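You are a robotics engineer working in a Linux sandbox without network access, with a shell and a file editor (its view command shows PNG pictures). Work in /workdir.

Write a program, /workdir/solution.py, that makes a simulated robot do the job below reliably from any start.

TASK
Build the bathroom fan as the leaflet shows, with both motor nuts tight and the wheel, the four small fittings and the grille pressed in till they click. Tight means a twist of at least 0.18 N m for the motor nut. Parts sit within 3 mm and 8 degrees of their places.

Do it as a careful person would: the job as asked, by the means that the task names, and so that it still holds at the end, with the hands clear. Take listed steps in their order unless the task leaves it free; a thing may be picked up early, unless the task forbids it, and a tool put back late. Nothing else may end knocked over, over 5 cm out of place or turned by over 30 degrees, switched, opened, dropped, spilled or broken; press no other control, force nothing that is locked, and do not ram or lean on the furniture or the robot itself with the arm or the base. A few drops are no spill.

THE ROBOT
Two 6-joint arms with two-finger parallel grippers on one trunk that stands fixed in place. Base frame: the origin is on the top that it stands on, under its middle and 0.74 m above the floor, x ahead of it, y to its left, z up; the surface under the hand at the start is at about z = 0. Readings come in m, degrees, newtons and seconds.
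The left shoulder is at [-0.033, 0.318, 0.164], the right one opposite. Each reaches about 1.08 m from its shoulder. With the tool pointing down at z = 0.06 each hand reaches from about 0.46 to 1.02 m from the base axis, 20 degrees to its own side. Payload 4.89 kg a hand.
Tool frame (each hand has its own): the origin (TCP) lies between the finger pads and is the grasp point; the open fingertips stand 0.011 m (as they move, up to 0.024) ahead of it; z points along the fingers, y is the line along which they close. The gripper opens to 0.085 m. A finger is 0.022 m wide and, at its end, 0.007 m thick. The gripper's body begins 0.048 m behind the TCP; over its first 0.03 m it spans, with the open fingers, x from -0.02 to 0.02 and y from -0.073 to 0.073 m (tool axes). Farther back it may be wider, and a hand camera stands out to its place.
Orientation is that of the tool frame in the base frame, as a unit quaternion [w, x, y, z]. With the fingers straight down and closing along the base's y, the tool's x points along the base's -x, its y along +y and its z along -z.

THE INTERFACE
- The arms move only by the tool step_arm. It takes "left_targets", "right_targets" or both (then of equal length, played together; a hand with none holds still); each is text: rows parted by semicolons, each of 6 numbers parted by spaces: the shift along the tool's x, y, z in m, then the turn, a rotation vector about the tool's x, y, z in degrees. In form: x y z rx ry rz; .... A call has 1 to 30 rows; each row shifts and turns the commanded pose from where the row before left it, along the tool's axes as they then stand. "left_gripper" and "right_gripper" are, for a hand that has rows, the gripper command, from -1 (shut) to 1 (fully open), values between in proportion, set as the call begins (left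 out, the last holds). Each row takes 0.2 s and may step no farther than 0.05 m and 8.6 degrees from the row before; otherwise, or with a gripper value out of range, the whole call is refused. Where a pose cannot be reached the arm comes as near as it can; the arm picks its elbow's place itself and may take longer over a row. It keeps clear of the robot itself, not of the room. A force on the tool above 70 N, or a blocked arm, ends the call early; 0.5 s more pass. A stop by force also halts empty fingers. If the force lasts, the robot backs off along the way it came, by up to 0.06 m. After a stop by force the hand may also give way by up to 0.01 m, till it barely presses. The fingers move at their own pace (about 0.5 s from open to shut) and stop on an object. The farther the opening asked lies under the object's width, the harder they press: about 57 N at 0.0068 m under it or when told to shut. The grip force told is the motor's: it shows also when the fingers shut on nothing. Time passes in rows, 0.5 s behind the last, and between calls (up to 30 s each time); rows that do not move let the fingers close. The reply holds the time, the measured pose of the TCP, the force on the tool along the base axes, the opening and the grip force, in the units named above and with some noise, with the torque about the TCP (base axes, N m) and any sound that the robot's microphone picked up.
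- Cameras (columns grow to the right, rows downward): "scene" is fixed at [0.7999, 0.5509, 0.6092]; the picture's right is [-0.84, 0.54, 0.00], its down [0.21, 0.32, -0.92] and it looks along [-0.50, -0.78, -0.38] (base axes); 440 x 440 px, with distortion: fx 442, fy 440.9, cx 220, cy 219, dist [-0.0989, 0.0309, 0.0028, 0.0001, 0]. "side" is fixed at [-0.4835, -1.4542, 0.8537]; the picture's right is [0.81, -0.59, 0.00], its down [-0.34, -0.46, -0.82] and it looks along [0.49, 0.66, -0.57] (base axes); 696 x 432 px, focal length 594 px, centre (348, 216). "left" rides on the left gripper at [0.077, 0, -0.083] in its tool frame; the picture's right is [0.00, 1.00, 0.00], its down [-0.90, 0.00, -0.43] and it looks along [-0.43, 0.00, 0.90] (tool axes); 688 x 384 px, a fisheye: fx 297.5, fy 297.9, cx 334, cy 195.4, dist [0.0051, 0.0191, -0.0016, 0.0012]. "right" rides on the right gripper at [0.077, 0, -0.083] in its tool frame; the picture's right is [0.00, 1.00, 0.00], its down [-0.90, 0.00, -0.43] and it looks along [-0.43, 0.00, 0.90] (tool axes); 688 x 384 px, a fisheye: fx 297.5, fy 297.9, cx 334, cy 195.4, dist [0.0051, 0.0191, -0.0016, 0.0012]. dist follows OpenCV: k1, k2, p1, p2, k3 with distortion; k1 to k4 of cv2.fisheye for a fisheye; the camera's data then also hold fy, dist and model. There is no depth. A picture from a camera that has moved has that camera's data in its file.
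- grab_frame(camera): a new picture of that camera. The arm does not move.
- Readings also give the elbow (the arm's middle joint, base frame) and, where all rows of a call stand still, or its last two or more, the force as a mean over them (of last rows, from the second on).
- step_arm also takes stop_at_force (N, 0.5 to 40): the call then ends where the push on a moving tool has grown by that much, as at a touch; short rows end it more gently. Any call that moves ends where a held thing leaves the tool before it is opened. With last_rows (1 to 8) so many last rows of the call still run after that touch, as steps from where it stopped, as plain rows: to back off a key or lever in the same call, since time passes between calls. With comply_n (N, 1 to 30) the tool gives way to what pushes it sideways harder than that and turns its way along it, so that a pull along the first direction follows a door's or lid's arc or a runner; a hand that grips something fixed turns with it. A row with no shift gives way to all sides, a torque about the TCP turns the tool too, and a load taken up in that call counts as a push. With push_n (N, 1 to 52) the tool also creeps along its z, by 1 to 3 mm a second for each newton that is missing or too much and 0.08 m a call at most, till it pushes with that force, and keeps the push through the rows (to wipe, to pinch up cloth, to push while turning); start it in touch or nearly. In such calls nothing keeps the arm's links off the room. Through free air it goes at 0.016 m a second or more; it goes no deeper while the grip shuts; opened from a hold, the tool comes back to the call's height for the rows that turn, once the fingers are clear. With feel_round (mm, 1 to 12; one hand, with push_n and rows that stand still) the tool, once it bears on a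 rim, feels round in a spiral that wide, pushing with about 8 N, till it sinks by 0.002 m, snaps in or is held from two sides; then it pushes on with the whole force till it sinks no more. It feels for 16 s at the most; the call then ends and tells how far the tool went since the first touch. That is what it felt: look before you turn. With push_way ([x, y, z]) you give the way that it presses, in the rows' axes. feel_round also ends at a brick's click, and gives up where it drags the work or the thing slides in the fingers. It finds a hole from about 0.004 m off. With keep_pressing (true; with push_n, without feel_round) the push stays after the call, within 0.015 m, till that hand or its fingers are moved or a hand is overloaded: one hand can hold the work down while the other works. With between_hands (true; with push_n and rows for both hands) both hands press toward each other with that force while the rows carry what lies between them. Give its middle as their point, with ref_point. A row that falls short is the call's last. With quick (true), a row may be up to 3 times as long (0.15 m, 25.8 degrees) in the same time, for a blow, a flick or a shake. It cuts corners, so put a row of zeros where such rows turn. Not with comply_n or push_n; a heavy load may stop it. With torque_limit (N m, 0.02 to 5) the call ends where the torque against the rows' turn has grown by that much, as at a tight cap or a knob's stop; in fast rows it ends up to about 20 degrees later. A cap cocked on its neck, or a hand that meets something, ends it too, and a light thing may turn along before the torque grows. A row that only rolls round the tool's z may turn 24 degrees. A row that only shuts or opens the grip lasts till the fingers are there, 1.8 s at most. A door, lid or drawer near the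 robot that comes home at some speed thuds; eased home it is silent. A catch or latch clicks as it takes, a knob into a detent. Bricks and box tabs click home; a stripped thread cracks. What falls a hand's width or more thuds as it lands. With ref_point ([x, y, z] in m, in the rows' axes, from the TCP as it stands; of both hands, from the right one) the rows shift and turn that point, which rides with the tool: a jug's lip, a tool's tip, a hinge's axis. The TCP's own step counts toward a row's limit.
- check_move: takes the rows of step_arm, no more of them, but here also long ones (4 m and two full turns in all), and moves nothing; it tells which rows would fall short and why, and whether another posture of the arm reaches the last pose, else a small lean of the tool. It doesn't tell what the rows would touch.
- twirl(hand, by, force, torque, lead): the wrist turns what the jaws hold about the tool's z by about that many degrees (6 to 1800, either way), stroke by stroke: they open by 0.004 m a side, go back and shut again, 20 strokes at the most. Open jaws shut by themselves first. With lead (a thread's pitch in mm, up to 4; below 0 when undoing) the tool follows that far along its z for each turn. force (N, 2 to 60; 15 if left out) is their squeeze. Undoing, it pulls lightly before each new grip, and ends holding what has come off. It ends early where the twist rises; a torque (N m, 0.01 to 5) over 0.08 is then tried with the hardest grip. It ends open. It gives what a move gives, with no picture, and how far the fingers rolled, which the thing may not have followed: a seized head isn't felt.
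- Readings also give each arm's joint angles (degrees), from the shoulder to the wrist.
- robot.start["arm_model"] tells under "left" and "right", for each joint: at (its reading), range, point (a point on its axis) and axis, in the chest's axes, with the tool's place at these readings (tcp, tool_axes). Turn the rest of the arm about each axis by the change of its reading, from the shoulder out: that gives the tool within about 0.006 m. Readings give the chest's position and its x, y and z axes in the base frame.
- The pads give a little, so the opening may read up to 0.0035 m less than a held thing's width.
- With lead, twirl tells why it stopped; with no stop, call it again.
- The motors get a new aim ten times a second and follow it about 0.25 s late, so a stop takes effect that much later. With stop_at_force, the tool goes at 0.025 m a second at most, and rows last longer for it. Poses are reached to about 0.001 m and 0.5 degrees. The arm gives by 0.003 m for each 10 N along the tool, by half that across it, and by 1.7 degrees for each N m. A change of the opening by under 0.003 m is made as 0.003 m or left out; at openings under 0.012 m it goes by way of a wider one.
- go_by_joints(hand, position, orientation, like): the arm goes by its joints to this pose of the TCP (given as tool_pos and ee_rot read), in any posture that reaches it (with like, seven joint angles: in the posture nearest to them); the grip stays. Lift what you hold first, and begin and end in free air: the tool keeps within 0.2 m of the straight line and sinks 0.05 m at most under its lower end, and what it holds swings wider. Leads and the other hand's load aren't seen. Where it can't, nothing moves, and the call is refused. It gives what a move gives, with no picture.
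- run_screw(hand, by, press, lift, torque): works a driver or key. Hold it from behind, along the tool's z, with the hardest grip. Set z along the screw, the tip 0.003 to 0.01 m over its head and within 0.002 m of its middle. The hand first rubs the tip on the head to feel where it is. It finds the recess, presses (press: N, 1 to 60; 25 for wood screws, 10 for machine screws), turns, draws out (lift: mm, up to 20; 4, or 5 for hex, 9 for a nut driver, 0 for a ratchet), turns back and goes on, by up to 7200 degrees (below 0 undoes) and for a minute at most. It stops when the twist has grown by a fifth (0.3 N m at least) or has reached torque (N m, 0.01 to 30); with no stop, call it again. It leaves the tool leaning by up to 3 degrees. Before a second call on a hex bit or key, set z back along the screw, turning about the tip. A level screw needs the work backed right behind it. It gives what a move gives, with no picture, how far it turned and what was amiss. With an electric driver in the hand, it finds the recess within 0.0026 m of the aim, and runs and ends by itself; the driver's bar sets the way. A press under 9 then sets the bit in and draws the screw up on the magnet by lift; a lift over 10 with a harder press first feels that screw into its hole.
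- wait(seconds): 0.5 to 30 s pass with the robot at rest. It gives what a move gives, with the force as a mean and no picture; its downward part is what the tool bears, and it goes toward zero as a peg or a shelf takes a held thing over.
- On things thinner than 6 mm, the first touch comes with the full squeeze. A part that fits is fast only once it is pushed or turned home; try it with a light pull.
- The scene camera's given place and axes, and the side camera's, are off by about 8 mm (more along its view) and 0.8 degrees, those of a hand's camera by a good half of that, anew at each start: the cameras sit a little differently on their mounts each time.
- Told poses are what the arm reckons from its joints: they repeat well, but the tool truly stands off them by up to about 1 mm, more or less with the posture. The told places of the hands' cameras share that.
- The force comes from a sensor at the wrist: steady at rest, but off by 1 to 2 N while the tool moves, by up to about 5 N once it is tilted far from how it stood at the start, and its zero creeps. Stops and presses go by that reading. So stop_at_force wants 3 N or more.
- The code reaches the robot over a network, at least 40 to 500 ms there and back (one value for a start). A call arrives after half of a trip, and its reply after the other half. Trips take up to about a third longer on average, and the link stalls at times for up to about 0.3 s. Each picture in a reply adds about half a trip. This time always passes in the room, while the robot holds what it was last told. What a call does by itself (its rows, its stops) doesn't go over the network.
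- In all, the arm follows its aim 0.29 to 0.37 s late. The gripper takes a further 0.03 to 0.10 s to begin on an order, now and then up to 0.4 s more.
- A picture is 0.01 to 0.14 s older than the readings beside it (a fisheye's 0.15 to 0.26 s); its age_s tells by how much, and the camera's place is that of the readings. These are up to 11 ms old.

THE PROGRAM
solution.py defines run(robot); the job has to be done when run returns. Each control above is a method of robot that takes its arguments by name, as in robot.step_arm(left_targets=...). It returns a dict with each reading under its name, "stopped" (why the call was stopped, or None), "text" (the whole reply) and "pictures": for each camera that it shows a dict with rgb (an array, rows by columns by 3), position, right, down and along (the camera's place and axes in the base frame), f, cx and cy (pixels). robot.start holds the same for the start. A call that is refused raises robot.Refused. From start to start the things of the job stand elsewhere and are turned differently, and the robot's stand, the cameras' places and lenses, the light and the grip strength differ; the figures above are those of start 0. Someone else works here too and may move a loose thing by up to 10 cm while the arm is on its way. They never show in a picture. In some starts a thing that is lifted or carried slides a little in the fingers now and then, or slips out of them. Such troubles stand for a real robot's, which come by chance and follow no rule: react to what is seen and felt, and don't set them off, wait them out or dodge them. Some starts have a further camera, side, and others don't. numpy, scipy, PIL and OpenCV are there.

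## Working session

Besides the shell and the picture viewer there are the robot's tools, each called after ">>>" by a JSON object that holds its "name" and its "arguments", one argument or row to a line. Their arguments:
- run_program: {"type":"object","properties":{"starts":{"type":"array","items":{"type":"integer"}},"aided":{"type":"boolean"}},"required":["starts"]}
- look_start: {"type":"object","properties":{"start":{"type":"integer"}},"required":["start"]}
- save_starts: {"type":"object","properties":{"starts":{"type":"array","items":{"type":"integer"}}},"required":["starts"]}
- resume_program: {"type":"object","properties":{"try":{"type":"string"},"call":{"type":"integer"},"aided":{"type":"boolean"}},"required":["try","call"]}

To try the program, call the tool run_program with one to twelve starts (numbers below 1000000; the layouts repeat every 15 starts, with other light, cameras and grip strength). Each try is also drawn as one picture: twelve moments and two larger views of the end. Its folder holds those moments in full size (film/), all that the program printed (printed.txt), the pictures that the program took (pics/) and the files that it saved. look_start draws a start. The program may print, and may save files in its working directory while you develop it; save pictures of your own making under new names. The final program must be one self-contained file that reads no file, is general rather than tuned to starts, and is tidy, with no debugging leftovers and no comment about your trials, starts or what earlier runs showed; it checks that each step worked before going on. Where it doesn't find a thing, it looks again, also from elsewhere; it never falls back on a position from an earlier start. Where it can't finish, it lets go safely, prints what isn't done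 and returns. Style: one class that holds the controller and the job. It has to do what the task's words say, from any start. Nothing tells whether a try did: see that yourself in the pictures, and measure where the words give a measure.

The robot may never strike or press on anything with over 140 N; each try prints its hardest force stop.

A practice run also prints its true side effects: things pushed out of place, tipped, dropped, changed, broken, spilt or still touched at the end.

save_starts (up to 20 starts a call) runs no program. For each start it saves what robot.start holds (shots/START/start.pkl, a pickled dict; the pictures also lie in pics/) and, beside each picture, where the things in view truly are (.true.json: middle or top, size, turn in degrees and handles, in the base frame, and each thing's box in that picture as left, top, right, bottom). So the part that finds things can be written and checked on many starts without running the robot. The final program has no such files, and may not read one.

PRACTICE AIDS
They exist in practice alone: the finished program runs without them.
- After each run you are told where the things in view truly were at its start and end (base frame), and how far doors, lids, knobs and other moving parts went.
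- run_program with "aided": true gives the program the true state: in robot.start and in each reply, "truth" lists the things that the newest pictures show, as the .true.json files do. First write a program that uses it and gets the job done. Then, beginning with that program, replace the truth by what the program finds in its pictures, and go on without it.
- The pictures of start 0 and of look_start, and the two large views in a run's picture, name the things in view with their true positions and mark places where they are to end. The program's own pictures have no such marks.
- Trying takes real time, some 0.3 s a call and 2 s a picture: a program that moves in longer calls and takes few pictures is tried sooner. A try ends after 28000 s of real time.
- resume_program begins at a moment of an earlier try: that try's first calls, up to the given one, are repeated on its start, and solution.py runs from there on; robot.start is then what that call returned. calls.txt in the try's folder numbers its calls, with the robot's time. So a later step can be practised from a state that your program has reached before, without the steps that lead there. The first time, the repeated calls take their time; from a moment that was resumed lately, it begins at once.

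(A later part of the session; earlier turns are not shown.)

```bash
cd /workdir && cat src/a_head.py src/b_models.py
```

```text
"""Builds the bathroom fan in the leaflet's order.

Every thing is a small solid model that is fitted to the edges in the hand cameras' pictures.
The right hand does the work; the left one is parked out of its way.
Poses are 4 x 4 matrices in metres and angles are degrees; the models are written in millimetres.
"""
import functools
import heapq
import itertools
from types import SimpleNamespace as Record

import cv2
import numpy as np
from numpy.linalg import inv, norm
from scipy.spatial.transform import Rotation


def shift(x=0.0, y=0.0, z=0.0):
    pose = np.eye(4)
    pose[:3, 3] = x, y, z
    return pose


def turn(x=0.0, y=0.0, z=0.0):
    pose = np.eye(4)
    pose[:3, :3] = cv2.Rodrigues(np.radians([x, y, z], dtype=float))[0]
    return pose


def turn_of(pose):
    return Rotation.from_matrix(pose[:3, :3]).as_rotvec(degrees=True)


def carry(pose, points):
    return np.asarray(points) @ pose[:3, :3].T + pose[:3, 3]


def wrap(angle, period=360):
    return (angle + period / 2) % period - period / 2


def bearing(vector):
    return np.degrees(np.arctan2(vector[1], vector[0]))


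def heading_to(angle):
    return np.array([np.cos(np.radians(angle)), np.sin(np.radians(angle)), 0.0])


def hanging(point, yaw, lean=0.0):
    """A tool pose with the fingers down. The camera looks toward yaw; a positive lean lifts it."""
    return shift(*point) @ turn(z=yaw) @ turn(y=180 + lean)


def yaw_of(pose):
    return bearing(pose[:3, 1]) - 90


def raised(pose, height):
    return shift(z=height) @ pose


def apart(first, second):
    """The distance and the angle between two poses."""
    return norm(first[:3, 3] - second[:3, 3]), norm(turn_of(inv(first) @ second))


def cheapest_first(options, surcharge):
    """Yields the items of (cost, item) pairs by their full cost, working out a surcharge only once it matters."""
    queue = sorted((cost, number, False) for number, (cost, _) in enumerate(options))
    while queue:
        cost, number, complete = heapq.heappop(queue)
        if complete and cost < np.inf:
            yield options[number][1]
        elif not complete:
            heapq.heappush(queue, (cost + surcharge(options[number][1]), number, True))


def rows(start, poses):
    steps = [inv(a) @ b for a, b in zip([start] + poses, poses)]
    return '; '.join(' '.join(f'{value:.6f}' for value in [*step[:3, 3], *turn_of(step)]) for step in steps)


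# ---- solid models

def box(x0, x1, y0, y1, z0, z1, colour):
    low, high = np.sort([[x0, y0, z0], [x1, y1, z1]], axis=0) / 1000
    return Record(round=False, low=low, high=high, colour=colour)


def tube(u, v, radius, w0, w1, colour, bore=0.0, axis=2):
    """A cylinder from w0 to w1 along the given axis; u and v place it on the two axes that follow."""
    order = [(axis + 1) % 3, (axis + 2) % 3, axis]
    back = np.argsort(order)
    low = np.array([u - radius, v - radius, w0])[back] / 1000
    high = np.array([u + radius, v + radius, w1])[back] / 1000
    return Record(round=True, low=low, high=high, colour=colour, order=order, back=back,
                  radius=radius / 1000, bore=bore / 1000, half=(w1 - w0) / 2000)


def frame(x, y, half_x, half_y, wall, z0, z1, colour):
    """Four walls round an opening of the given half sizes."""
    out_x, out_y = half_x + wall, half_y + wall
    return ([box(x + s * half_x, x + s * out_x, y - out_y, y + out_y, z0, z1, colour) for s in (-1, 1)]
            + [box(x - out_x, x + out_x, y + s * half_y, y + s * out_y, z0, z1, colour) for s in (-1, 1)])


def solid(parts, colour, period=0, tipped=()):
    """A thing's model. Its colour is what gives it away in a picture, and it looks the same after a turn
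    by period about z (0: round). Tipped lists the turns about x and y in which it may lie, other than upright."""
    low, high = np.min([part.low for part in parts], axis=0), np.max([part.high for part in parts], axis=0)
    return Record(parts=parts, colour=colour, period=period, size=high - low, centre=(low + high) / 2,
                  corners=np.array(list(itertools.product(*zip(low, high)))), radius=norm(high - low) / 2,
                  rests=[turn(*angles) for angles in [(0, 0), *tipped]])


def step(seat, entry, handle, bite, widths, top, spread, clicks=False):
    """How a part goes in. Its foot ends at the seat, in the housing's frame, and first meets the housing at
    the height of entry. The fingertips go a bite past its handle, where it has the given widths across its y
    and its x. They press on it at the height of top, a spread apart."""
    return Record(seat=shift(*np.divide(seat, 1000)), travel=(entry - seat[2]) / 1000, handle=np.divide(handle, 1000),
                  bite=bite / 1000, widths=np.divide(widths, 1000), top=top / 1000, spread=spread / 1000, clicks=clicks)


def moved(part, offset):
    return Record(**{**vars(part), 'low': part.low + offset, 'high': part.high + offset})


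WOOD, RIM, PLANK = (165, 140, 100), (186, 140, 92), (207, 180, 132)
WHITE, STEEL, GREY = (216, 214, 200), (162, 165, 162), (122, 127, 126)
SLATE, BLACK = (68, 68, 65), (33, 33, 31)
RED, ORANGE, COPPER = (204, 82, 62), (226, 102, 38), (160, 96, 58)
YELLOW, BRASS, BLUE = (225, 174, 42), (208, 161, 68), (66, 99, 162)
ON_HEAD, ON_SIDE, ON_FRONT, ON_BACK = (180, 0), (90, 0), (0, 90), (0, -90)

MODELS = {
    'housing': solid(
        frame(0, 0, 97.6, 92.6, 2.4, 0, 82, GREY) + [box(-100, 100, -95, 95, 0, 3, GREY)]
        + [tube(0, 40.5, 31, 97.3, 100.3, BLACK, axis=0),
           box(38.5, 81.5, -87.5, -52.5, 3, 40, BLACK), tube(60, -70, 12.6, 46, 49, WHITE, bore=8.5),
           box(-81.5, -38.5, -87.5, -52.5, 3, 40, BLACK), *frame(-60, -70, 12.5, 10.5, 3, 40, 49, WHITE),
           box(38.5, 81.5, 52.5, 87.5, 3, 40, BLACK), *frame(60, 70, 18.5, 10.5, 3, 40, 49, BLUE),
           box(-81.5, -38.5, 52.5, 91.5, 3, 40, BLACK), tube(-60, 72, 16.2, 40, 49, BLACK, bore=13)]
        + [part for s in (-1, 1) for part in (
            tube(62 * s, 0, 9, 3, 20, STEEL), tube(62 * s, 0, 3, 20, 45, STEEL),
            box(100, 109, 43.5 * s, 49 * s, 0, 60, GREY), box(107, 109, 37.5 * s, 49 * s, 0, 60, GREY))],
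        GREY, 360),
    'board': solid(frame(0, 0, 129, 144, 6, 0, 12, RIM) + [box(-130, 130, -145, 145, 0, 6, PLANK)], PLANK, 180),
    'foot': solid([tube(0, 0, 75, 0, 20, SLATE), tube(0, 0, 60, 20, 230, SLATE)], SLATE),
    'mount': solid([tube(0, 0, 11, 0, 12, RED, bore=3.5)], RED, 0, [ON_SIDE]),
    'motor': solid(
        [box(-28, 28, -18, 18, 0, 38, SLATE), box(-75, 75, -14, 14, 24, 26, STEEL),
         box(-16, 16, -26, 26, 4, 34, COPPER), tube(0, 0, 9, 38, 45, STEEL), tube(0, 0, 3, 45, 64, STEEL),
         tube(-62, 0, 4, 25, 26.1, SLATE), tube(62, 0, 4, 25, 26.1, SLATE)], GREY, 180, [ON_SIDE]),
    'nut': solid([tube(0, 0, 12.9, 0, 15, BRASS), tube(0, 0, 3, -0.05, 15.05, BLACK)], BRASS, 0, [ON_SIDE]),
    'wheel': solid(
        [tube(0, 0, 50, 0, 2.5, WHITE), tube(0, 0, 49, 2.5, 20, STEEL, bore=42), tube(0, 0, 50, 20, 22.5, WHITE, bore=46),
         tube(0, 0, 9, 2.5, 26, WHITE), tube(0, 0, 3, 25, 26.05, SLATE)], WHITE),
    'gland': solid([tube(0, 0, 12, 9, 28, ORANGE, bore=5.5), tube(0, 0, 8, 0, 9, ORANGE)], ORANGE, 0, [ON_HEAD, ON_SIDE]),
    'receptacle': solid(
        [box(-12, 12, -10, 10, 0, 30, WHITE)] + [box(5.5 * s, 7 * s, -3.5, 3.5, 29, 30.05, BLACK) for s in (-1, 1)],
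        WHITE, 180, [ON_HEAD, ON_SIDE, ON_FRONT]),
    'sensor': solid([box(-18, 18, -10, 10, 0, 30, BLUE), tube(0, 0, 5, 30, 32, WHITE)], BLUE, 180, [ON_HEAD, ON_SIDE, ON_FRONT]),
    'capacitor': solid([tube(0, 0, 12.5, 0, 36, YELLOW), tube(0, 0, 9, 36, 37, BLACK)], YELLOW, 0, [ON_HEAD, ON_SIDE]),
    'collar': solid(
        [box(-21, -17, -42, 42, 0, 76, SLATE), tube(0, 38, 34, -17, 21, SLATE, axis=0),
         box(-6, 19.5, -4, 4, 70, 90, SLATE), tube(0, 38, 30.6, -21.1, -20, STEEL, axis=0)], SLATE, 360,
        [ON_FRONT, ON_BACK]),
    'grille': solid(
        [box(-111, 111, -106, 106, 7, 14, WHITE), box(-97, 97, -92, 92, 0, 7, WHITE), tube(0, 0, 20, 14, 32, WHITE),
         tube(0, 0, 12, 32, 33, STEEL)] + [box(-90, 90, 73.3 * s, 76.7 * s, 13, 14.05, SLATE) for s in (-1, 1)],
        WHITE, 180),
}

STEPS = {
    'mount 1': step((-62, 0, 20), 45, (0, 0, 8), 5, [22], 12, 10),
    'mount 2': step((62, 0, 20), 45, (0, 0, 8), 5, [22], 12, 10),
    'motor': step((0, 0, 8), 21, (0, 0, 26), 10, [52, 0], 38, 22),
    'nut 1': step((-62, 0, 34.5), 45, (0, 0, 11.5), 4, [25.8], 15, 10),
    'nut 2': step((62, 0, 34.5), 45, (0, 0, 11.5), 4, [25.8], 15, 10),
    'wheel': step((0, 0, 54), 72, (0, 0, 20), 8, [18], 26, 8, clicks=True),
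    'gland': step((60, -70, 40), 49, (0, 0, 20), 5, [24], 28, 10, clicks=True),
    'receptacle': step((-60, -70, 40), 49, (0, 0, 20), 5, [20, 24], 30, 8, clicks=True),
    'sensor': step((60, 70, 40), 49, (0, 0, 20), 5, [20, 36], 30, 14, clicks=True),
    'capacitor': step((-60, 72, 40), 49, (0, 0, 24), 5, [25], 37, 8, clicks=True),
    'collar': step((122.3, 0, 3), 60, (6.75, 0, 82), 6, [8, 0], 90, 0),
    'grille': step((0, 0, 75), 82, (0, 0, 24), 7, [40], 32, 26, clicks=True),
}
BOARDS = {'board 1': 'grille', 'board 2': 'motor'}

WIDEST = 0.085
WRIST_LENGTH, WRIST_OFFSET = 0.242, 0.134
PARKING = (0.38, 0.34, 0.33)
SAFE_HEIGHT, HOVER = 0.105, 0.05
SURVEY = ((0.30, -0.99, -90), (0.33, -0.83, -90), (0.33, -0.60, -30), (0.30, -0.37, 40), (0.28, -0.20, 90))
CAMERA_SLACK = (6, 6, 6, 1, 1, 1)
BENCH = Record(low=np.array([-0.02, -1.1]), high=np.array([0.53, -0.02]))


def kind_of(name):
    return name.split()[0]


def respun(model, pose):
    """A round model's pose, spun about its own axis till its x is level."""
    return pose if model.period else pose @ turn(z=bearing(pose[2, :2]) - 90)


def at_rest(model, pose, floor):
    """The nearest pose in which the model lies flat on a floor of this height."""
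    middle, pose = carry(pose, model.centre), respun(model, pose).copy()
    axis = abs(pose[2, :3]).argmax()
    upright = Rotation.align_vectors([0, 0, np.sign(pose[2, axis])], pose[:3, axis])[0]
    pose[:3, :3] = upright.as_matrix() @ pose[:3, :3]
    corners = carry(pose, model.corners)
    return shift(*(middle - corners.mean(axis=0))[:2], floor - corners[:, 2].min()) @ pose


def tilt_of(pose):
    return np.degrees(np.arccos(np.clip(pose[2, 2], -1, 1)))


def fingertip(gap):
    """How far the fingertips stand ahead of the tool's origin at this opening."""
    return np.sqrt(0.0575 ** 2 - (gap / 2 - 0.0057) ** 2) - 0.033


@functools.cache
def hand_pieces(gap):
    """The gripper and its camera as convex pieces, each given by points on it in the tool's frame."""
    g, t = gap * 500, fingertip(gap) * 1000
    knuckle = 60 + 0.35 * g
    finger = [(-11, 11, [(g, t), (g + 7.5, t), (g + 7.5, t - 44), (g, t - 44)]),
              (-11, 11, [(g + 7, t - 6), (g + 12.5, t - 8), (g + 13, t - 44), (g + 7, t - 44)]),
              (-14, 14, [(g, t - 38), (g + 13, t - 38), (g + 20, t - 44), (g + 31, t - 44), (g + 31, t - 58), (g, t - 58)]),
              (-14, 14, [(g + 14, t - 50), (g + 31, t - 44), (knuckle, -62), (knuckle, -80), (40, -85)]),
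              (-20, 20, [(g - 2, t - 50), (g + 14, t - 50), (22, -85), (4, -85)])]
    body = [(-20, 20, [(-25, -48), (25, -48), (42, -85), (-42, -85)]),
            (-38, 38, [(-38, -100), (38, -100), (38, -160), (-38, -160)]),
            (-56, -30, [(-20, -83), (20, -83), (20, -120), (-20, -120)]),
            (35, 98, [(-28, -77), (28, -77), (28, -125), (-28, -125)])]
    pieces = []
    for x0, x1, outline in finger + [(a, b, np.multiply(o, (-1, 1))) for a, b, o in finger] + body:
        spacing = 3 if min(z for _, z in outline) > -100 else 8
        ring = np.vstack([np.linspace(a, b, int(norm(a - b) / spacing) + 2)
                          for a, b in zip(np.array(outline), np.roll(outline, -1, axis=0))])
        pieces.append(np.vstack([np.c_[np.full(len(ring), x), ring]
                                 for x in np.linspace(x0, x1, (x1 - x0) // spacing + 2)]) / 1000)
    return pieces


def hand_points(gap):
    return np.vstack(hand_pieces(round(gap, 3)))


def pad_corners(tool, gap):
    """Where the two ends of the fingertips' edge are, the lower one first."""
    corners = carry(tool, [(x, 0, fingertip(gap)) for x in (-0.011, 0.011)])
    return corners[corners[:, 2].argsort()]


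def workable(tool):
    """Whether the tool hangs steeply enough, with its camera well off the bench."""
    return tool[2, 2] < -0.46 and tool[2, 0] > -0.65 and abs(tool[2, 1]) < 0.55


def distances(model, points):
    """How far each point, in the model's frame, lies outside each of its parts (below zero: inside)."""
    gaps = []
    for part in model.parts:
        local = points - (part.low + part.high) / 2
        if part.round:
            u, v, w = local[:, part.order].T
            out = np.hypot(u, v)
            excess = np.c_[np.maximum(out - part.radius, part.bore - out if part.bore else -1), abs(w) - part.half]
        else:
            excess = abs(local) - (part.high - part.low) / 2
        gaps.append(norm(np.maximum(excess, 0), axis=1) + np.minimum(excess.max(axis=1), 0))
    return np.array(gaps)


# ---- pictures of the models

def project(view, points):
    """The pixels at which the fisheye camera sees these points."""
    local = carry(inv(view.pose), points)
    out = np.maximum(np.hypot(local[..., 0], local[..., 1]), 1e-12)
    angle = np.arctan2(out, local[..., 2])
    return view.centre + view.focal * local[..., :2] * (angle * np.polyval(view.lens, angle ** 2) / out)[..., None]


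def sight(view, pixels):
    """The directions in which these pixels look."""
    flat = (np.asarray(pixels, float) - view.centre) / view.focal
    out = angle = np.maximum(norm(flat, axis=-1, keepdims=True), 1e-9)
    for _ in range(8):
        angle = out / np.polyval(view.lens, angle ** 2)
    return np.concatenate([flat * np.sin(angle) / out, np.cos(angle)], axis=-1) @ view.pose[:3, :3].T


def sample(image, pixels):
    pixels = pixels.astype(np.float32)
    return cv2.remap(image, pixels[..., 0], pixels[..., 1], cv2.INTER_LINEAR)


def shade(rgb):
    """Colours as their hue and a little of their brightness, both measured from the table's wood."""
    level = np.log((np.asarray(rgb, np.float32) + 4) / np.float32(np.add(WOOD, 4)))
    hue = level[..., ::2] - level[..., 1:2]
    return np.concatenate([hue / (norm(hue, axis=-1, keepdims=True) + 0.5), level.mean(axis=-1, keepdims=True) / 5], axis=-1)


def likeness(first, second):
    return np.exp(-((first - second) ** 2).sum(axis=-1) / 0.05)


def grain(image, blur):
    """Which way the edges run at each pixel, as the cosine and sine of twice their angle."""
    level = np.log(image + 12)
    across, down = cv2.Sobel(level, -1, 1, 0, scale=1 / 8), cv2.Sobel(level, -1, 0, 1, scale=1 / 8)
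    xx, yy, xy = (cv2.blur(product.sum(axis=2), (3, 3)) for product in (across ** 2, down ** 2, across * down))
    return cv2.GaussianBlur(np.dstack([xx - yy, 2 * xy]) / (xx + yy + 0.004)[..., None], (0, 0), blur)


def bench_grid(cell, height):
    x, y = np.meshgrid(*(np.arange(a, b, cell) for a, b in zip(BENCH.low, BENCH.high)))
    return np.dstack([x, y, np.full_like(x, height)])


def hits(part, origin, rays):
    """Yields the rays that meet each face of a part, with their depths and the face's normals."""
    first, second = (part.low - origin) / rays, (part.high - origin) / rays
    near = np.minimum(first, second)
    depth = near.max(axis=1)
    met = np.flatnonzero(depth < np.maximum(first, second).min(axis=1))
    if not part.round:
        yield met, depth[met], np.eye(3)[near[met].argmax(axis=1)] * -np.sign(rays[met])
        return
    start, rays = (origin - (part.low + part.high) / 2)[part.order], rays[met][:, part.order]
    a, b = (rays[:, :2] ** 2).sum(axis=1), rays[:, :2] @ start[:2]
    for radius, side in ((part.radius, 1), (part.bore, -1))[:2 if part.bore else 1]:
        root = b * b - a * (start[:2] @ start[:2] - radius ** 2)
        depth = (-b - side * np.sqrt(np.maximum(root, 0))) / a
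        point = start + depth[:, None] * rays
        good = (root > 0) & (abs(point[:, 2]) < part.half)
        yield met[good], depth[good], (point[good] * (side / radius, side / radius, 0))[:, part.back]
    facing = -np.sign(rays[:, 2])
    depth = (facing * part.half - start[2]) / rays[:, 2]
    out = norm(start[:2] + depth[:, None] * rays[:, :2], axis=1)
    good = (out < part.radius) & (out >= part.bore)
    yield met[good], depth[good], np.outer(facing[good], (0, 0, 1))[:, part.back]


def render(scene, origin, rays):
    """What each ray meets among the scene's (model, pose) pairs, or else on the table: its depth, its
    colour, how much light that gets, and the number of the thing (-1 for the table)."""
    depth = origin[2] / np.maximum(-rays[:, 2], 1e-3) + 0.01
    colour, light, owner = np.full((len(rays), 3), WOOD, float), np.ones(len(rays)), np.full(len(rays), -1)
    for number, (model, pose) in enumerate(scene):
        toward = carry(pose, model.centre) - origin
        near = np.flatnonzero(toward @ toward - (rays @ toward) ** 2 < model.radius ** 2)
        start, local = carry(inv(pose), origin), rays[near] @ pose[:3, :3] + 1e-12
        for part in model.parts if len(near) else ():
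            for met, far, normals in hits(part, start, local):
                front = (far > 0) & (far < depth[near[met]])
                index = near[met[front]]
                depth[index], colour[index], owner[index] = far[front], part.colour, number
                light[index] = 0.62 + 0.38 * np.maximum(normals[front] @ pose[2, :3], -0.5)
    return Record(depth=depth, colour=colour, light=light, owner=owner)


def wireframe(model, origin, spacing):
    """Points on a model's edges and on its cylinders' outlines as seen from origin, with their tangents."""
    points, tangents = [], []

    def line(a, b):
        count = int(norm(b - a) / spacing + 0.5)
        points.append(a + np.outer((np.arange(count) + 0.5) / max(count, 1), b - a))
        tangents.append(np.tile((b - a) / norm(b - a), (count, 1)))

    for part in model.parts:
        if not part.round:
            corners = np.array(list(itertools.product(*zip(part.low, part.high))))
            for corner, bit in itertools.product(range(8), (1, 2, 4)):
                if not corner & bit:
                    line(corners[corner], corners[corner | bit])
            continue
        middle, axes = (part.low + part.high) / 2, np.eye(3)[part.order]
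        for radius, end in itertools.product(filter(None, (part.radius, part.bore)), (-part.half, part.half)):
            angles = np.linspace(0, 2 * np.pi, max(10, int(2 * np.pi * radius / spacing)), endpoint=False)
            points.append(middle + end * axes[2] + radius * np.c_[np.cos(angles), np.sin(angles)] @ axes[:2])
            tangents.append(np.c_[-np.sin(angles), np.cos(angles)] @ axes[:2])
        seen_from = axes[:2] @ (origin - middle)
        spread = np.degrees(np.arccos(min(1, part.radius / max(norm(seen_from), 1e-9))))
        for side in (-spread, spread):
            flank = middle + part.radius * heading_to(bearing(seen_from) + side) @ axes
            line(flank - part.half * axes[2], flank + part.half * axes[2])
    return np.vstack(points), np.vstack(tangents)


def unit(vectors):
    return vectors / np.maximum(norm(vectors, axis=-1, keepdims=True), 1e-12)


def expected_edges(view, model, pose, others):
    """The model's edge points that should show in a view, with their pixels, normals and steps in colour."""
    origin = view.pose[:3, 3]
    spacing = max(model.radius / 30, norm(carry(pose, model.centre) - origin) / 150)
    points, tangents = wireframe(model, carry(inv(pose), origin), spacing)
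    points, tangents = carry(pose, points), tangents @ pose[:3, :3].T
    pixels, rays = project(view, points), unit(points - origin)
    across = np.cross(rays, tangents)
    keep = (sample(view.clear, pixels[None])[0] > 0.99) & (norm(across, axis=1) > 0.3)
    points, tangents, pixels, rays, across = points[keep], tangents[keep], pixels[keep], rays[keep], unit(across[keep])
    sides = render([(model, pose)] + others, origin, unit(np.vstack([rays + 0.002 * across, rays - 0.002 * across])))
    depths, colours = sides.depth.reshape(2, -1), (sides.colour * sides.light[:, None]).reshape(2, -1, 3)
    distance, change = norm(points - origin, axis=1), colours[0] - colours[1]
    keep = ((abs(depths.min(axis=0) - distance) < 0.007) & (depths.max(axis=0) > distance - 0.0015)
            & (norm(change, axis=1) > 18) & (sides.owner.reshape(2, -1) == 0).any(axis=0))
    points, pixels = points[keep], pixels[keep]
    normals = unit(project(view, points + 1e-4 * tangents[keep]) - pixels)[:, ::-1] * (-1, 1)
    normals *= np.sign(((project(view, points + 1e-4 * across[keep]) - pixels) * normals).sum(axis=1))[:, None]
    return Record(points=points, pixels=pixels, normals=normals, change=unit(change[keep]))


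def match_edges(view, edges, span):
    """How many pixels along its normal each edge truly lies, and how much to trust that."""
    offsets = np.arange(-span - 1, span + 1.01, 0.5)
    line = edges.pixels[:, None] + offsets[:, None] * edges.normals[:, None]
    along = edges.normals[:, None, ::-1] * (-1, 1)
    profile = sum(sample(view.image, line + k * along) for k in (-1, 0, 1)) / 3
    slope, offsets = profile[:, 2:] - profile[:, :-2], offsets[1:-1]
    strength = np.maximum((slope * edges.change[:, None]).sum(axis=2), 0.35 * norm(slope, axis=2))
    before, peak, after = strength[:, :-2], strength[:, 1:-1], strength[:, 2:]
    merit = np.where((peak > before) & (peak >= after) & (peak > 3.5), np.sqrt(peak), 0)
    merit *= np.exp(-(offsets[1:-1] / span) ** 2)
    best = np.arange(len(merit)), merit.argmax(axis=1)
    bend = np.minimum(before[best] - 2 * peak[best] + after[best], -1e-6)
    found = offsets[1:-1][best[1]] + 0.25 * np.clip((before[best] - after[best]) / bend, -2, 2)
    return found, np.where(merit[best] > 0, np.minimum(peak[best] / 20, 1), 0)
```

```bash
cd /workdir && cat src/c_motion.py src/d_vision.py
```

```text
class FanBuilder:
    """The controller of the arm, the vision and the job."""

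    def __init__(self, robot):
        self.robot = robot
        self.reading = dict(robot.start)
        self.arm = self.read_arm()
        self.aim = self.tool()
        self.way = (0, 0, 1)
        self.mounting = np.eye(4)
        self.tint = None
        self.models = {name: MODELS[kind_of(name)] for name in ('foot', 'housing', *BOARDS, *STEPS)}
        self.where = {'foot': shift(*self.arm.foot)}
        self.fitted = []
        self.held = None
        self.heard = ''

    # ---- the arm

    def tool(self, hand='right'):
        w, x, y, z = self.reading[hand + '_ee_rot']
        pose = shift(*self.reading[hand + '_tool_pos'])
        pose[:3, :3] = Rotation.from_quat([x, y, z, w]).as_matrix()
        return pose

    def gap(self):
        return self.reading['right_finger_gap']

    def read_arm(self):
        model = self.reading['arm_model']['right']
        joints = [i for i, axis in enumerate(model['axis']) if norm(axis) > 0.5]
        chest = np.array(self.reading['chest position'])
        home = shift(*(chest + model['tcp']))
        home[:3, :3] = np.transpose(model['tool_axes'])
        arm = Record(joints=joints, home=home, **{key: np.array(model[key], float)[joints]
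                                                  for key in ('at', 'range', 'point', 'axis')})
        arm.point += chest
        arm.foot = arm.point[0, :2]
        return arm

    def polar(self, point):
        """Bearing and distance of a point from the arm's foot."""
        offset = np.asarray(point)[:2] - self.arm.foot
        return bearing(offset), norm(offset)

    def forward(self, angles):
        """The tool's pose, and each joint's point and axis, at these joint angles."""
        pose, points, axes = np.eye(4), [], []
        for point, axis, change in zip(self.arm.point, self.arm.axis, angles - self.arm.at):
            points.append(carry(pose, point))
            axes.append(pose[:3, :3] @ axis)
            link = turn(*(axis * change))
            link[:3, 3] = point - link[:3, :3] @ point
            pose = pose @ link
        return pose @ self.arm.home, np.array(points), np.array(axes)

    def posture(self, goal):
        """Joint angles for a tool pose with the elbow up, or None where it is out of the joints' reach."""
        heading, distance = self.polar(carry(goal, [0, 0, -WRIST_LENGTH]))
        heading -= np.degrees(np.arcsin(min(1, WRIST_OFFSET / distance)))
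        angles = np.array([heading, 0, 110, 110, 90, wrap(heading - yaw_of(goal))])
        for _ in range(25):
            pose, points, axes = self.forward(angles)
            miss = np.r_[goal[:3, 3] - pose[:3, 3], np.radians(turn_of(goal @ inv(pose)))]
            if norm(miss) < 1e-3:
                angles[5] = wrap(angles[5])
                inside = (angles > self.arm.range[:, 0] + 2) & (angles < self.arm.range[:, 1] - 2)
                return angles if inside.all() and 12 < angles[4] < 168 else None
            rates = np.vstack([np.cross(axes, pose[:3, 3] - points).T, axes.T])
            step = np.degrees(np.linalg.solve(rates.T @ rates + 1e-5 * np.eye(6), rates.T @ miss))
            angles = angles + step * min(1, 25 / np.abs(step).max())
        return None

    def path(self, goals, stride=1):
        """Poses through the goals, a row apart. Long legs bend round the arm's foot, and the wrist
        turns the way that its range allows."""
        start, poses = self.aim, []
        angles = np.array(self.reading['right_joint angles'])[self.arm.joints]
        for goal in goals:
            yaw, swing = yaw_of(start), wrap(yaw_of(goal) - yaw_of(start))
            ahead = self.posture(goal)
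            if ahead is not None:
                rough = ahead[0] - angles[0] - ahead[5] + angles[5]
                swing, angles = rough + wrap(swing - rough), ahead
            lean = turn(z=-yaw) @ shift(*-start[:3, 3]) @ start
            bend = turn_of(inv(lean) @ turn(z=-yaw_of(goal)) @ goal)
            (first, near), (last, far) = self.polar(start[:3, 3]), self.polar(goal[:3, 3])
            arc = np.radians(abs(last - first)) * max(near, far)
            length = norm([arc, far - near, goal[2, 3] - start[2, 3]])
            count = int(max(length / 0.048, norm([swing, norm(bend)]) / 8.2) / stride) + 1
            for s in np.arange(1, count + 1) / count:
                point = (1 - s) * start[:3, 3] + s * goal[:3, 3]
                if arc > 0.1:
                    point[:2] = self.arm.foot + (near + s * (far - near)) * heading_to(first + s * (last - first))[:2]
                poses.append(shift(*point) @ turn(z=yaw + s * swing) @ lean @ turn(*(s * bend)))
            start = goal
        return poses

    def call(self, control, **arguments):
        reply = getattr(self.robot, control)(**arguments)
        self.reading.update(reply)
        self.heard += reply.get('heard') or ''
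        return reply

    def go(self, *goals, opening=None, **options):
        """Moves the right hand through the goals and returns why it stopped early, or None."""
        if opening is not None:
            options['right_gripper'] = float(np.clip(2 * opening / WIDEST - 1, -1, 1))
        poses = self.path(goals or [self.aim])
        for first in range(0, len(poses), 30):
            batch = poses[first:first + 30]
            reply = self.call('step_arm', right_targets=rows(self.aim, batch), **options)
            self.aim, reached = batch[-1].copy(), self.tool()
            miss = inv(self.aim) @ reached
            if 'now the measured one' in reply['text'] or norm(turn_of(miss)) > 1.5:
                self.aim = reached
            elif reply['stopped'] or norm(miss[:3, 3]) > 0.003:
                self.aim[:3, 3] = reached[:3, 3]
            if self.held and self.gap() < self.held.width - (0.005 if self.held.firm else 0.0015):
                self.held = None
                raise RuntimeError('it has left the fingers')
            if reply['stopped']:
                return reply['stopped']
        return None

    def move(self, *goals, **options):
        """A move through free air."""
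        if self.go(*goals, **options) or apart(self.tool(), goals[-1])[0] > 0.008:
            raise RuntimeError('the hand did not get through')

    def push(self, force, rows_long=4, **options):
        """Presses straight down from where the hand is."""
        self.go(*[self.aim] * rows_long, push_n=force, push_way=(-self.aim[2, :3]).round(4).tolist(), **options)
        self.aim[:3, 3] = self.tool()[:3, 3]

    def settle(self, goal, within=0.0005):
        """Takes out what is left between the measured pose and the goal."""
        for _ in range(3):
            miss = inv(goal) @ self.tool()
            if norm(miss[:2, 3]) < within and abs(miss[2, 3]) < 0.001 and norm(turn_of(miss)) < 0.45:
                return
            lag = inv(self.aim) @ self.tool()
            gain = 0.6 if norm(lag[:3, 3]) < 0.0015 else 0.9
            self.aim = self.aim @ shift(*(gain * lag[:3, 3])) @ turn(*(0.6 * turn_of(lag)))
            self.go(goal)

    def in_reach(self, goals):
        """Whether the arm can follow the goals from where it is without meeting the robot itself."""
        if any(self.posture(goal) is None for goal in goals):
            return False
        return 'fall short' not in self.robot.check_move(right_targets=rows(self.aim, self.path(goals, 4)[:30]))['text']

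    def lift_needed(self, tool, load=None):
        """How far the hand must rise from this pose to pass over everything on the bench."""
        load = load or self.held
        points = hand_points(0.03)[::5]
        if load:
            points = np.vstack([points, carry(inv(load.grip), self.models[load.name].corners)])
        return SAFE_HEIGHT - carry(tool, points)[:, 2].min()

    def way_up(self, tool, way=(0, 0, 1), load=None):
        """The pose, along this way from the tool's, from which the hand can travel."""
        return shift(*np.multiply(way, max(0, self.lift_needed(tool, load)) / way[2])) @ tool

    def travel(self, goal, way=(0, 0, 1), **options):
        """Rises, crosses over the bench and comes down along the way to the goal."""
        distance, angle = apart(shift(z=goal[2, 3] - self.aim[2, 3]) @ self.aim, goal)
        if distance < 0.008 and angle < 12:
            self.move(goal, **options)
        else:
            self.move(self.way_up(self.aim, self.way))
            self.move(self.way_up(goal, way), goal, **options)
        self.way = way

    def park_left_hand(self):
        start = self.tool('left')
        corners = [start[:3, 3], [PARKING[0], start[1, 3], PARKING[2]], PARKING]
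        poses = [shift(*(point - start[:3, 3])) @ start for a, b in zip(corners, corners[1:])
                 for point in np.linspace(a, b, int(norm(np.subtract(a, b)) / 0.045) + 2)[1:]]
        self.call('step_arm', left_targets=rows(start, poses))

    # ---- seeing

    def snapshot(self):
        """A picture from the right hand, with the colour cast taken out and the fingers and their load marked."""
        picture = self.call('grab_frame', camera='right')['pictures']['right']
        told = shift(*picture['position'])
        told[:3, :3] = Rotation.from_matrix(np.transpose([picture[axis] for axis in ('right', 'down', 'along')])).as_matrix()
        view = Record(image=picture['rgb'].astype(np.float32), told=told, tool=self.tool(), gap=self.gap(),
                      centre=np.array([picture['cx'], picture['cy']]), focal=np.array([picture['f'], picture['fy']]),
                      lens=np.r_[picture['dist'][::-1], 1], load=None)
        if self.held:
            model = self.models[self.held.name]
            view.load = carry(inv(self.held.grip), model.corners + 0.003 * np.sign(model.corners - model.centre))
        self.mount_camera(view)
        if self.tint is None:
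            pixels = project(view, bench_grid(0.004, 0))
            table = sample(view.image, pixels)[sample(view.clear, pixels) > 0.99]
            table = table[table[:, 0] > 1.3 * table[:, 2]]
            self.tint = np.float32(WOOD / np.median(table / table[:, 1:2], axis=0) / np.median(table[:, 1]))
        view.image *= self.tint
        view.shades = shade(cv2.GaussianBlur(view.image, (0, 0), 0.7))
        return view

    def mount_camera(self, view):
        view.pose = view.told @ self.mounting
        height, width = view.image.shape[:2]
        lit = cv2.blur(view.image.max(axis=2), (5, 5)) > 6
        count, labels = cv2.connectedComponents(1 - lit.astype(np.uint8))
        corners = labels[[0, 0, -1, -1], [0, -1, 0, -1]]
        clear = np.uint8(~np.isin(labels, corners[corners > 0]))
        clear = cv2.erode(clear, np.ones((13, 13)), borderValue=0)
        for piece in hand_pieces(round(view.gap, 3))[:11] + [view.load] * (view.load is not None):
            hull = cv2.convexHull(project(view, carry(view.tool, piece)).round().astype(np.int32))
            cv2.fillConvexPoly(clear, hull, 0)
            cv2.polylines(clear, [hull], True, 0, 7)
        view.clear = clear.astype(np.float32)

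    def remount(self, mounting, views):
        self.mounting = mounting
        for view in views:
            self.mount_camera(view)

    def scene(self, *without):
        return [(self.models[name], pose) for name, pose in self.where.items() if name not in without]

    def fit(self, name, pose, views, slack, spans=(6, 4, 2.5, 2), axes=np.eye(3), calibrate=False):
        """Moves a model onto the edges in the views. Slack holds how far it is likely to be off: shifts
        along the axes in mm and turns about them in degrees. Returns the pose and the share of the model's
        edges that the pictures bear out."""
        model, others = self.models[name], self.scene(name)
        scale = np.r_[slack, CAMERA_SLACK if calibrate else np.zeros(6)] * np.tile(np.repeat([0.001, np.pi / 180], 3), 2)
        total, share = np.zeros(12), 0.0
        for span in spans:
            middle, rates, offsets, weights = carry(pose, model.centre), [], [], []
            for view in views:
                edges = expected_edges(view, model, pose, others)
                if len(edges.points) < 8:
                    continue
                pull = np.stack([((project(view, edges.points + 1e-5 * axis) - edges.pixels) * edges.normals).sum(axis=1)
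                                 for axis in np.eye(3)], axis=1) / 1e-5
                camera = view.pose[:3, :3]
                rates.append(np.hstack([pull @ axes, np.cross(edges.points - middle, pull) @ axes, -pull @ camera,
                                        -np.cross(edges.points - view.pose[:3, 3], pull) @ camera]) * scale)
                offset, weight = match_edges(view, edges, span)
                offsets.append(offset)
                weights.append(weight)
            if not rates:
                return pose, 0.0
            rates, offsets, weights, step = np.vstack(rates), np.hstack(offsets), np.hstack(weights), np.zeros(12)
            for _ in range(8):
                trust = rates.T * weights / (1 + ((offsets - rates @ step) / (0.25 * span)) ** 2)
                step = np.linalg.solve(trust @ rates + 4 * np.eye(12), trust @ offsets - 4 * total)
            total += step
            share = np.mean((abs(offsets - rates @ step) < 1.1) * np.minimum(3 * weights, 1))
            step *= scale
            pose = shift(*(middle + axes @ step[:3])) @ turn(*np.degrees(axes @ step[3:6])) @ shift(*-middle) @ pose
            if calibrate:
                self.remount(self.mounting @ shift(*step[6:9]) @ turn(*np.degrees(step[9:])), views)
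        return pose, share

    def centre(self, name):
        return carry(self.where[name], self.models[name].centre)

    def floor_under(self, name, point):
        """The height of what a thing at this point rests on."""
        if kind_of(name) in ('housing', 'board'):
            return 0.0
        below = render(self.scene(name), np.add(point, (0, 0, 0.004)), np.array([[0, 0, -1.0]]))
        return max(0.0, point[2] + 0.004 - below.depth[0])

    def views_of(self, name, pose, views, count=3):
        """The views that show most of a thing at this pose."""
        model = self.models[name]
        points = carry(pose, np.vstack([model.corners, (model.corners + model.centre) / 2]))

        def worth(view):
            shown = sample(view.clear, project(view, points)[None]).mean()
            return shown ** 2 / norm(points.mean(axis=0) - view.pose[:3, 3]) ** 2
        ranked = sorted(views, key=worth, reverse=True)
        return [view for view in ranked[:count] if worth(view) >= 0.25 * worth(ranked[0])]

    def seeds(self, name, views):
        """Places where the views show the thing's colour and nothing known accounts for it, best first."""
        model, scene = self.models[name], self.scene(name)
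        grid = bench_grid(np.sqrt(model.size[0] * model.size[1]) / 9, model.centre[2])
        origins = np.array([view.pose[:3, 3] for view in views])
        rays = unit(grid - origins[:, None, None])
        pixels = [project(view, grid) for view in views]
        worth = np.array([sample(view.clear, seen) > 0.99 for view, seen in zip(views, pixels)]) * (-rays[..., 2] - 0.5)
        best, gain = worth.argmax(axis=0), np.zeros(grid.shape[:2])
        for number, view in enumerate(views):
            shades = sample(view.shades, pixels[number])
            like = likeness(shades, shade(np.multiply(model.colour, 0.85)))
            some = (best == number) & (worth[number] > 0) & (like > 0.15)
            known = render(scene, origins[number], rays[number][some])
            explained = likeness(shades[some], shade(known.colour * known.light[:, None])) * (known.owner >= 0)
            gain[some] = like[some] * (1 - explained)
        strength = cv2.GaussianBlur(gain, (0, 0), 2.8) - 0.8 * cv2.GaussianBlur(gain, (0, 0), 7)
        peaks = np.argwhere(((strength == cv2.dilate(strength, np.ones((7, 7)))) & (strength > 0.04))[1:-1, 1:-1]) + 1
        points = []
        for peak in sorted(map(tuple, peaks), key=lambda peak: -strength[peak]):
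            origin, ray = origins[best[peak]], rays[best[peak]][peak]
            floor = max(0, origin[2] + ray[2] * render(scene, origin, ray[None]).depth[0]) if model.radius < 0.03 else 0
            points.append(origin + ray * (floor + model.centre[2] - origin[2]) / ray[2])
        return points

    def sweep(self, name, point, views):
        """Tries the model at rest round a point, every way up and every way round. Returns the poses
        whose edges suit the views best."""
        model, tried = self.models[name], []
        views = self.views_of(name, shift(*(point - model.centre)), views, 2)
        step, floor = 0.001 + model.radius / 28, self.floor_under(name, point)
        moves = np.array(list(itertools.product(np.arange(-8, 9) * step, np.arange(-8, 9) * step, [0])))
        flows = [grain(view.image, max(1, 0.5 * step * view.focal[0] / norm(point - view.pose[:3, 3]))) for view in views]
        for rest in model.rests:
            period = max(model.period, 1) if abs(rest[2, 2]) > 0.5 else 360
            for yaw in range(0, period, 15 if model.radius < 0.07 else 6):
                pose = at_rest(model, shift(*point) @ turn(z=yaw) @ rest @ shift(*-model.centre), floor)
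                merit, count = np.zeros(len(moves)), 20
                for view, flow in zip(views, flows):
                    edges = expected_edges(view, model, pose, [])
                    if len(edges.points):
                        every = len(edges.points) // 150 + 1
                        across, down = edges.normals[::every].T
                        seen = sample(flow, project(view, edges.points[::every] + moves[:, None]))
                        merit += every * (seen[..., 0] @ (across ** 2 - down ** 2) + seen[..., 1] @ (2 * across * down))
                        count += len(edges.points)
                tried.append((merit.max() / count, shift(*moves[merit.argmax()]) @ pose))
        chosen = []
        for _, pose in sorted(tried, key=lambda item: -item[0]):
            if len(chosen) < 6 and all(norm(turn_of(inv(pose) @ other)) > 35 for other in chosen):
                chosen.append(pose)
        return chosen

    def colour_match(self, name, pose, views):
        """How well the views have the model's colours where it would show."""
        model, marks = self.models[name], [[0]]
        for view in views:
            outline = project(view, carry(pose, model.corners))
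            pixels = np.dstack(np.meshgrid(*np.linspace(outline.min(axis=0), outline.max(axis=0), 36).T))
            seen = render([(model, pose)] + self.scene(name), view.pose[:3, 3], sight(view, pixels).reshape(-1, 3))
            shown = (seen.owner == 0) & (sample(view.clear, pixels).ravel() > 0.99)
            marks.append(likeness(sample(view.shades, pixels).reshape(-1, 3), shade(seen.colour * seen.light[:, None]))[shown])
        return np.hstack(marks).mean()

    def appraise(self, name, pose, views):
        """Fits a thing that lies loose, flat if that suits the views and else leaning. Returns a merit and the pose."""
        model, views = self.models[name], views_of(name, pose, views)
        spans = (8, 6, 4, 2.5, 2) if model.radius > 0.05 else (5, 3.5, 2.5, 2)
        flat = at_rest(model, pose, self.floor_under(name, carry(pose, model.centre)))
        best, share = self.fit(name, flat, views, (5, 5, 0, 0, 0, 8), spans)
        if 0.35 < share < 0.8 and len(views) > 1 and name in STEPS:
            leaning, better = self.fit(name, pose, views, (5, 5, 5, 25, 25, 25), (6, 5, 4, 3, 2.5, 2, 2))
            if better > share + 0.1:
                best, share = respun(model, leaning), better - 0.05
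        middle = carry(best, model.centre)
        for other, place in self.where.items():
            rival = other != name and (name in BOARDS) == (other in BOARDS)
            if rival and distances(self.models[other], carry(inv(place), [middle])).min() < 0.3 * min(model.size):
                return 0.0, best
        colours = self.colour_match(name, best, views)
        return share * min(1, colours / 0.4) + 0.2 * (colours - 0.6), best

    def find(self, name, views, points=None):
        """Looks for a thing in the views, at the given points or wherever its colour shows, and notes its place."""
        self.where.pop(name, None)
        merit, pose = 0.0, None
        for point in (self.seeds(name, views) if points is None else points)[:6]:
            if merit < 0.75:
                options = [self.appraise(name, guess, views) for guess in self.sweep(name, point, views)]
                merit, pose = max(options + [(merit, pose)], key=lambda option: option[0])
        if merit > 0.6:
            self.where[name] = pose
        return merit

    def viewpoint(self, point, yaw, lean, distance):
        """A tool pose, high enough to travel, from which the camera looks at a point."""
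        tool = hanging(point, yaw, lean) @ shift(0.34 * distance - 0.077, 0, 0.083 - 0.94 * distance)
        return self.way_up(tool)

    def look_at(self, point, yaw, distance, lean=15):
        """Takes a picture of a point, looking as nearly toward yaw as the arm allows."""
        choices = itertools.product(range(-180, 180, 30), (lean, 35, 50))
        for aside, slant in sorted(choices, key=lambda choice: abs(choice[0]) + 2 * choice[1]):
            tool = self.viewpoint(point, yaw + aside, slant, distance)
            if self.strain(tool) < np.inf and self.in_reach([self.way_up(self.aim, self.way), tool]):
                self.travel(tool, **({} if self.held else {'opening': WIDEST}))
                return self.snapshot()
        raise RuntimeError('no view of that place is within reach')

    def look_round(self):
        return [self.look_at((x, y, 0), yaw, 0.31) for x, y, yaw in SURVEY]

    def look_into_housing(self):
        middle = self.centre('housing')
        return [self.look_at(middle, self.polar(middle)[0] + aside, distance, lean)
                for aside, distance, lean in ((70, 0.21, 15), (-20, 0.25, 0), (-100, 0.2, 20), (-170, 0.22, 5))]

    def calibrate(self, views):
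        """Finds the housing and, with it, how the camera truly sits on the hand."""
        for point in self.seeds('housing', views)[:3]:
            options = []
            for guess in self.sweep('housing', point, views):
                self.remount(np.eye(4), views)
                nearest = views_of('housing', guess, views, 1)
                pose, share = self.fit('housing', guess, nearest, (10, 10, 0, 0, 0, 5), (10, 7, 4, 3, 2), calibrate=True)
                options.append((share, pose, self.mounting))
            share, pose, mounting = max(options, key=lambda option: option[0])
            if share > 0.6:
                self.where['housing'] = pose
                self.remount(mounting, views)
                close = self.look_into_housing()
                pose, share = self.fit('housing', pose, close, (10, 10, 0, 0, 0, 5), (14, 10, 7, 4, 3, 2, 2), calibrate=True)
                if share > 0.6:
                    self.where['housing'] = pose
                    self.remount(self.mounting, views)
                    return close
        raise RuntimeError('the housing is not to be seen')

    def survey(self):
        """Finds everything on the bench."""
        views = self.look_round()
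        views += self.calibrate(views)
        for board, thing in BOARDS.items():
            if self.find(thing, views) > 0.45:
                self.find(board, views, [self.centre(thing)] if thing in self.where else [])
        for name in sorted(STEPS, key=lambda name: -self.models[name].radius):
            if name in self.where:
                self.where[name] = self.appraise(name, self.where[name], views)[1]
            else:
                self.find(name, views)

    def check_housing(self, view):
        """Follows the housing, should it have shifted."""
        pose, share = self.fit('housing', self.where['housing'], [view], (3, 3, 0, 0, 0, 2))
        self.trace('housing', share, pose)
        if share < 0.55:
            old = self.where['housing']
            views = self.look_into_housing()
            if self.find('housing', views) < 0.6:
                self.where['housing'] = old
            raise RuntimeError('the housing has moved')
        self.where['housing'] = pose

    def check_load(self, view):
        """Measures how the held thing sits in the fingers."""
        name, view = self.held.name, Record(**{**vars(view), 'load': None})
        self.mount_camera(view)
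        pose = view.tool @ inv(self.held.grip)
        pose, share = self.fit(name, pose, [view], (3, 0.01, 3, 0, 0, 0), (10, 6, 4, 3, 2), axes=view.tool[:3, :3])
        self.trace('load', share, pose)
        self.held.grip = inv(pose) @ view.tool

    def look_for(self, name, last):
        """Searches for a thing that is not where it was: round its last place, in the housing, then everywhere."""
        def closer_looks(points):
            for point in points:
                yaw = self.polar(point)[0]
                yield [self.look_at(point * (1, 1, 0), yaw + aside, 0.24) for aside in (30, -50)]

        views = []
        for fresh in itertools.chain(closer_looks(last), (look() for look in (self.look_into_housing, self.look_round))):
            views += fresh
            if self.find(name, views) > 0.6:
                return
        for fresh in closer_looks(self.seeds(name, views)[:4]):
            if self.find(name, fresh) > 0.6:
                return
        raise RuntimeError('it is not to be seen')
```

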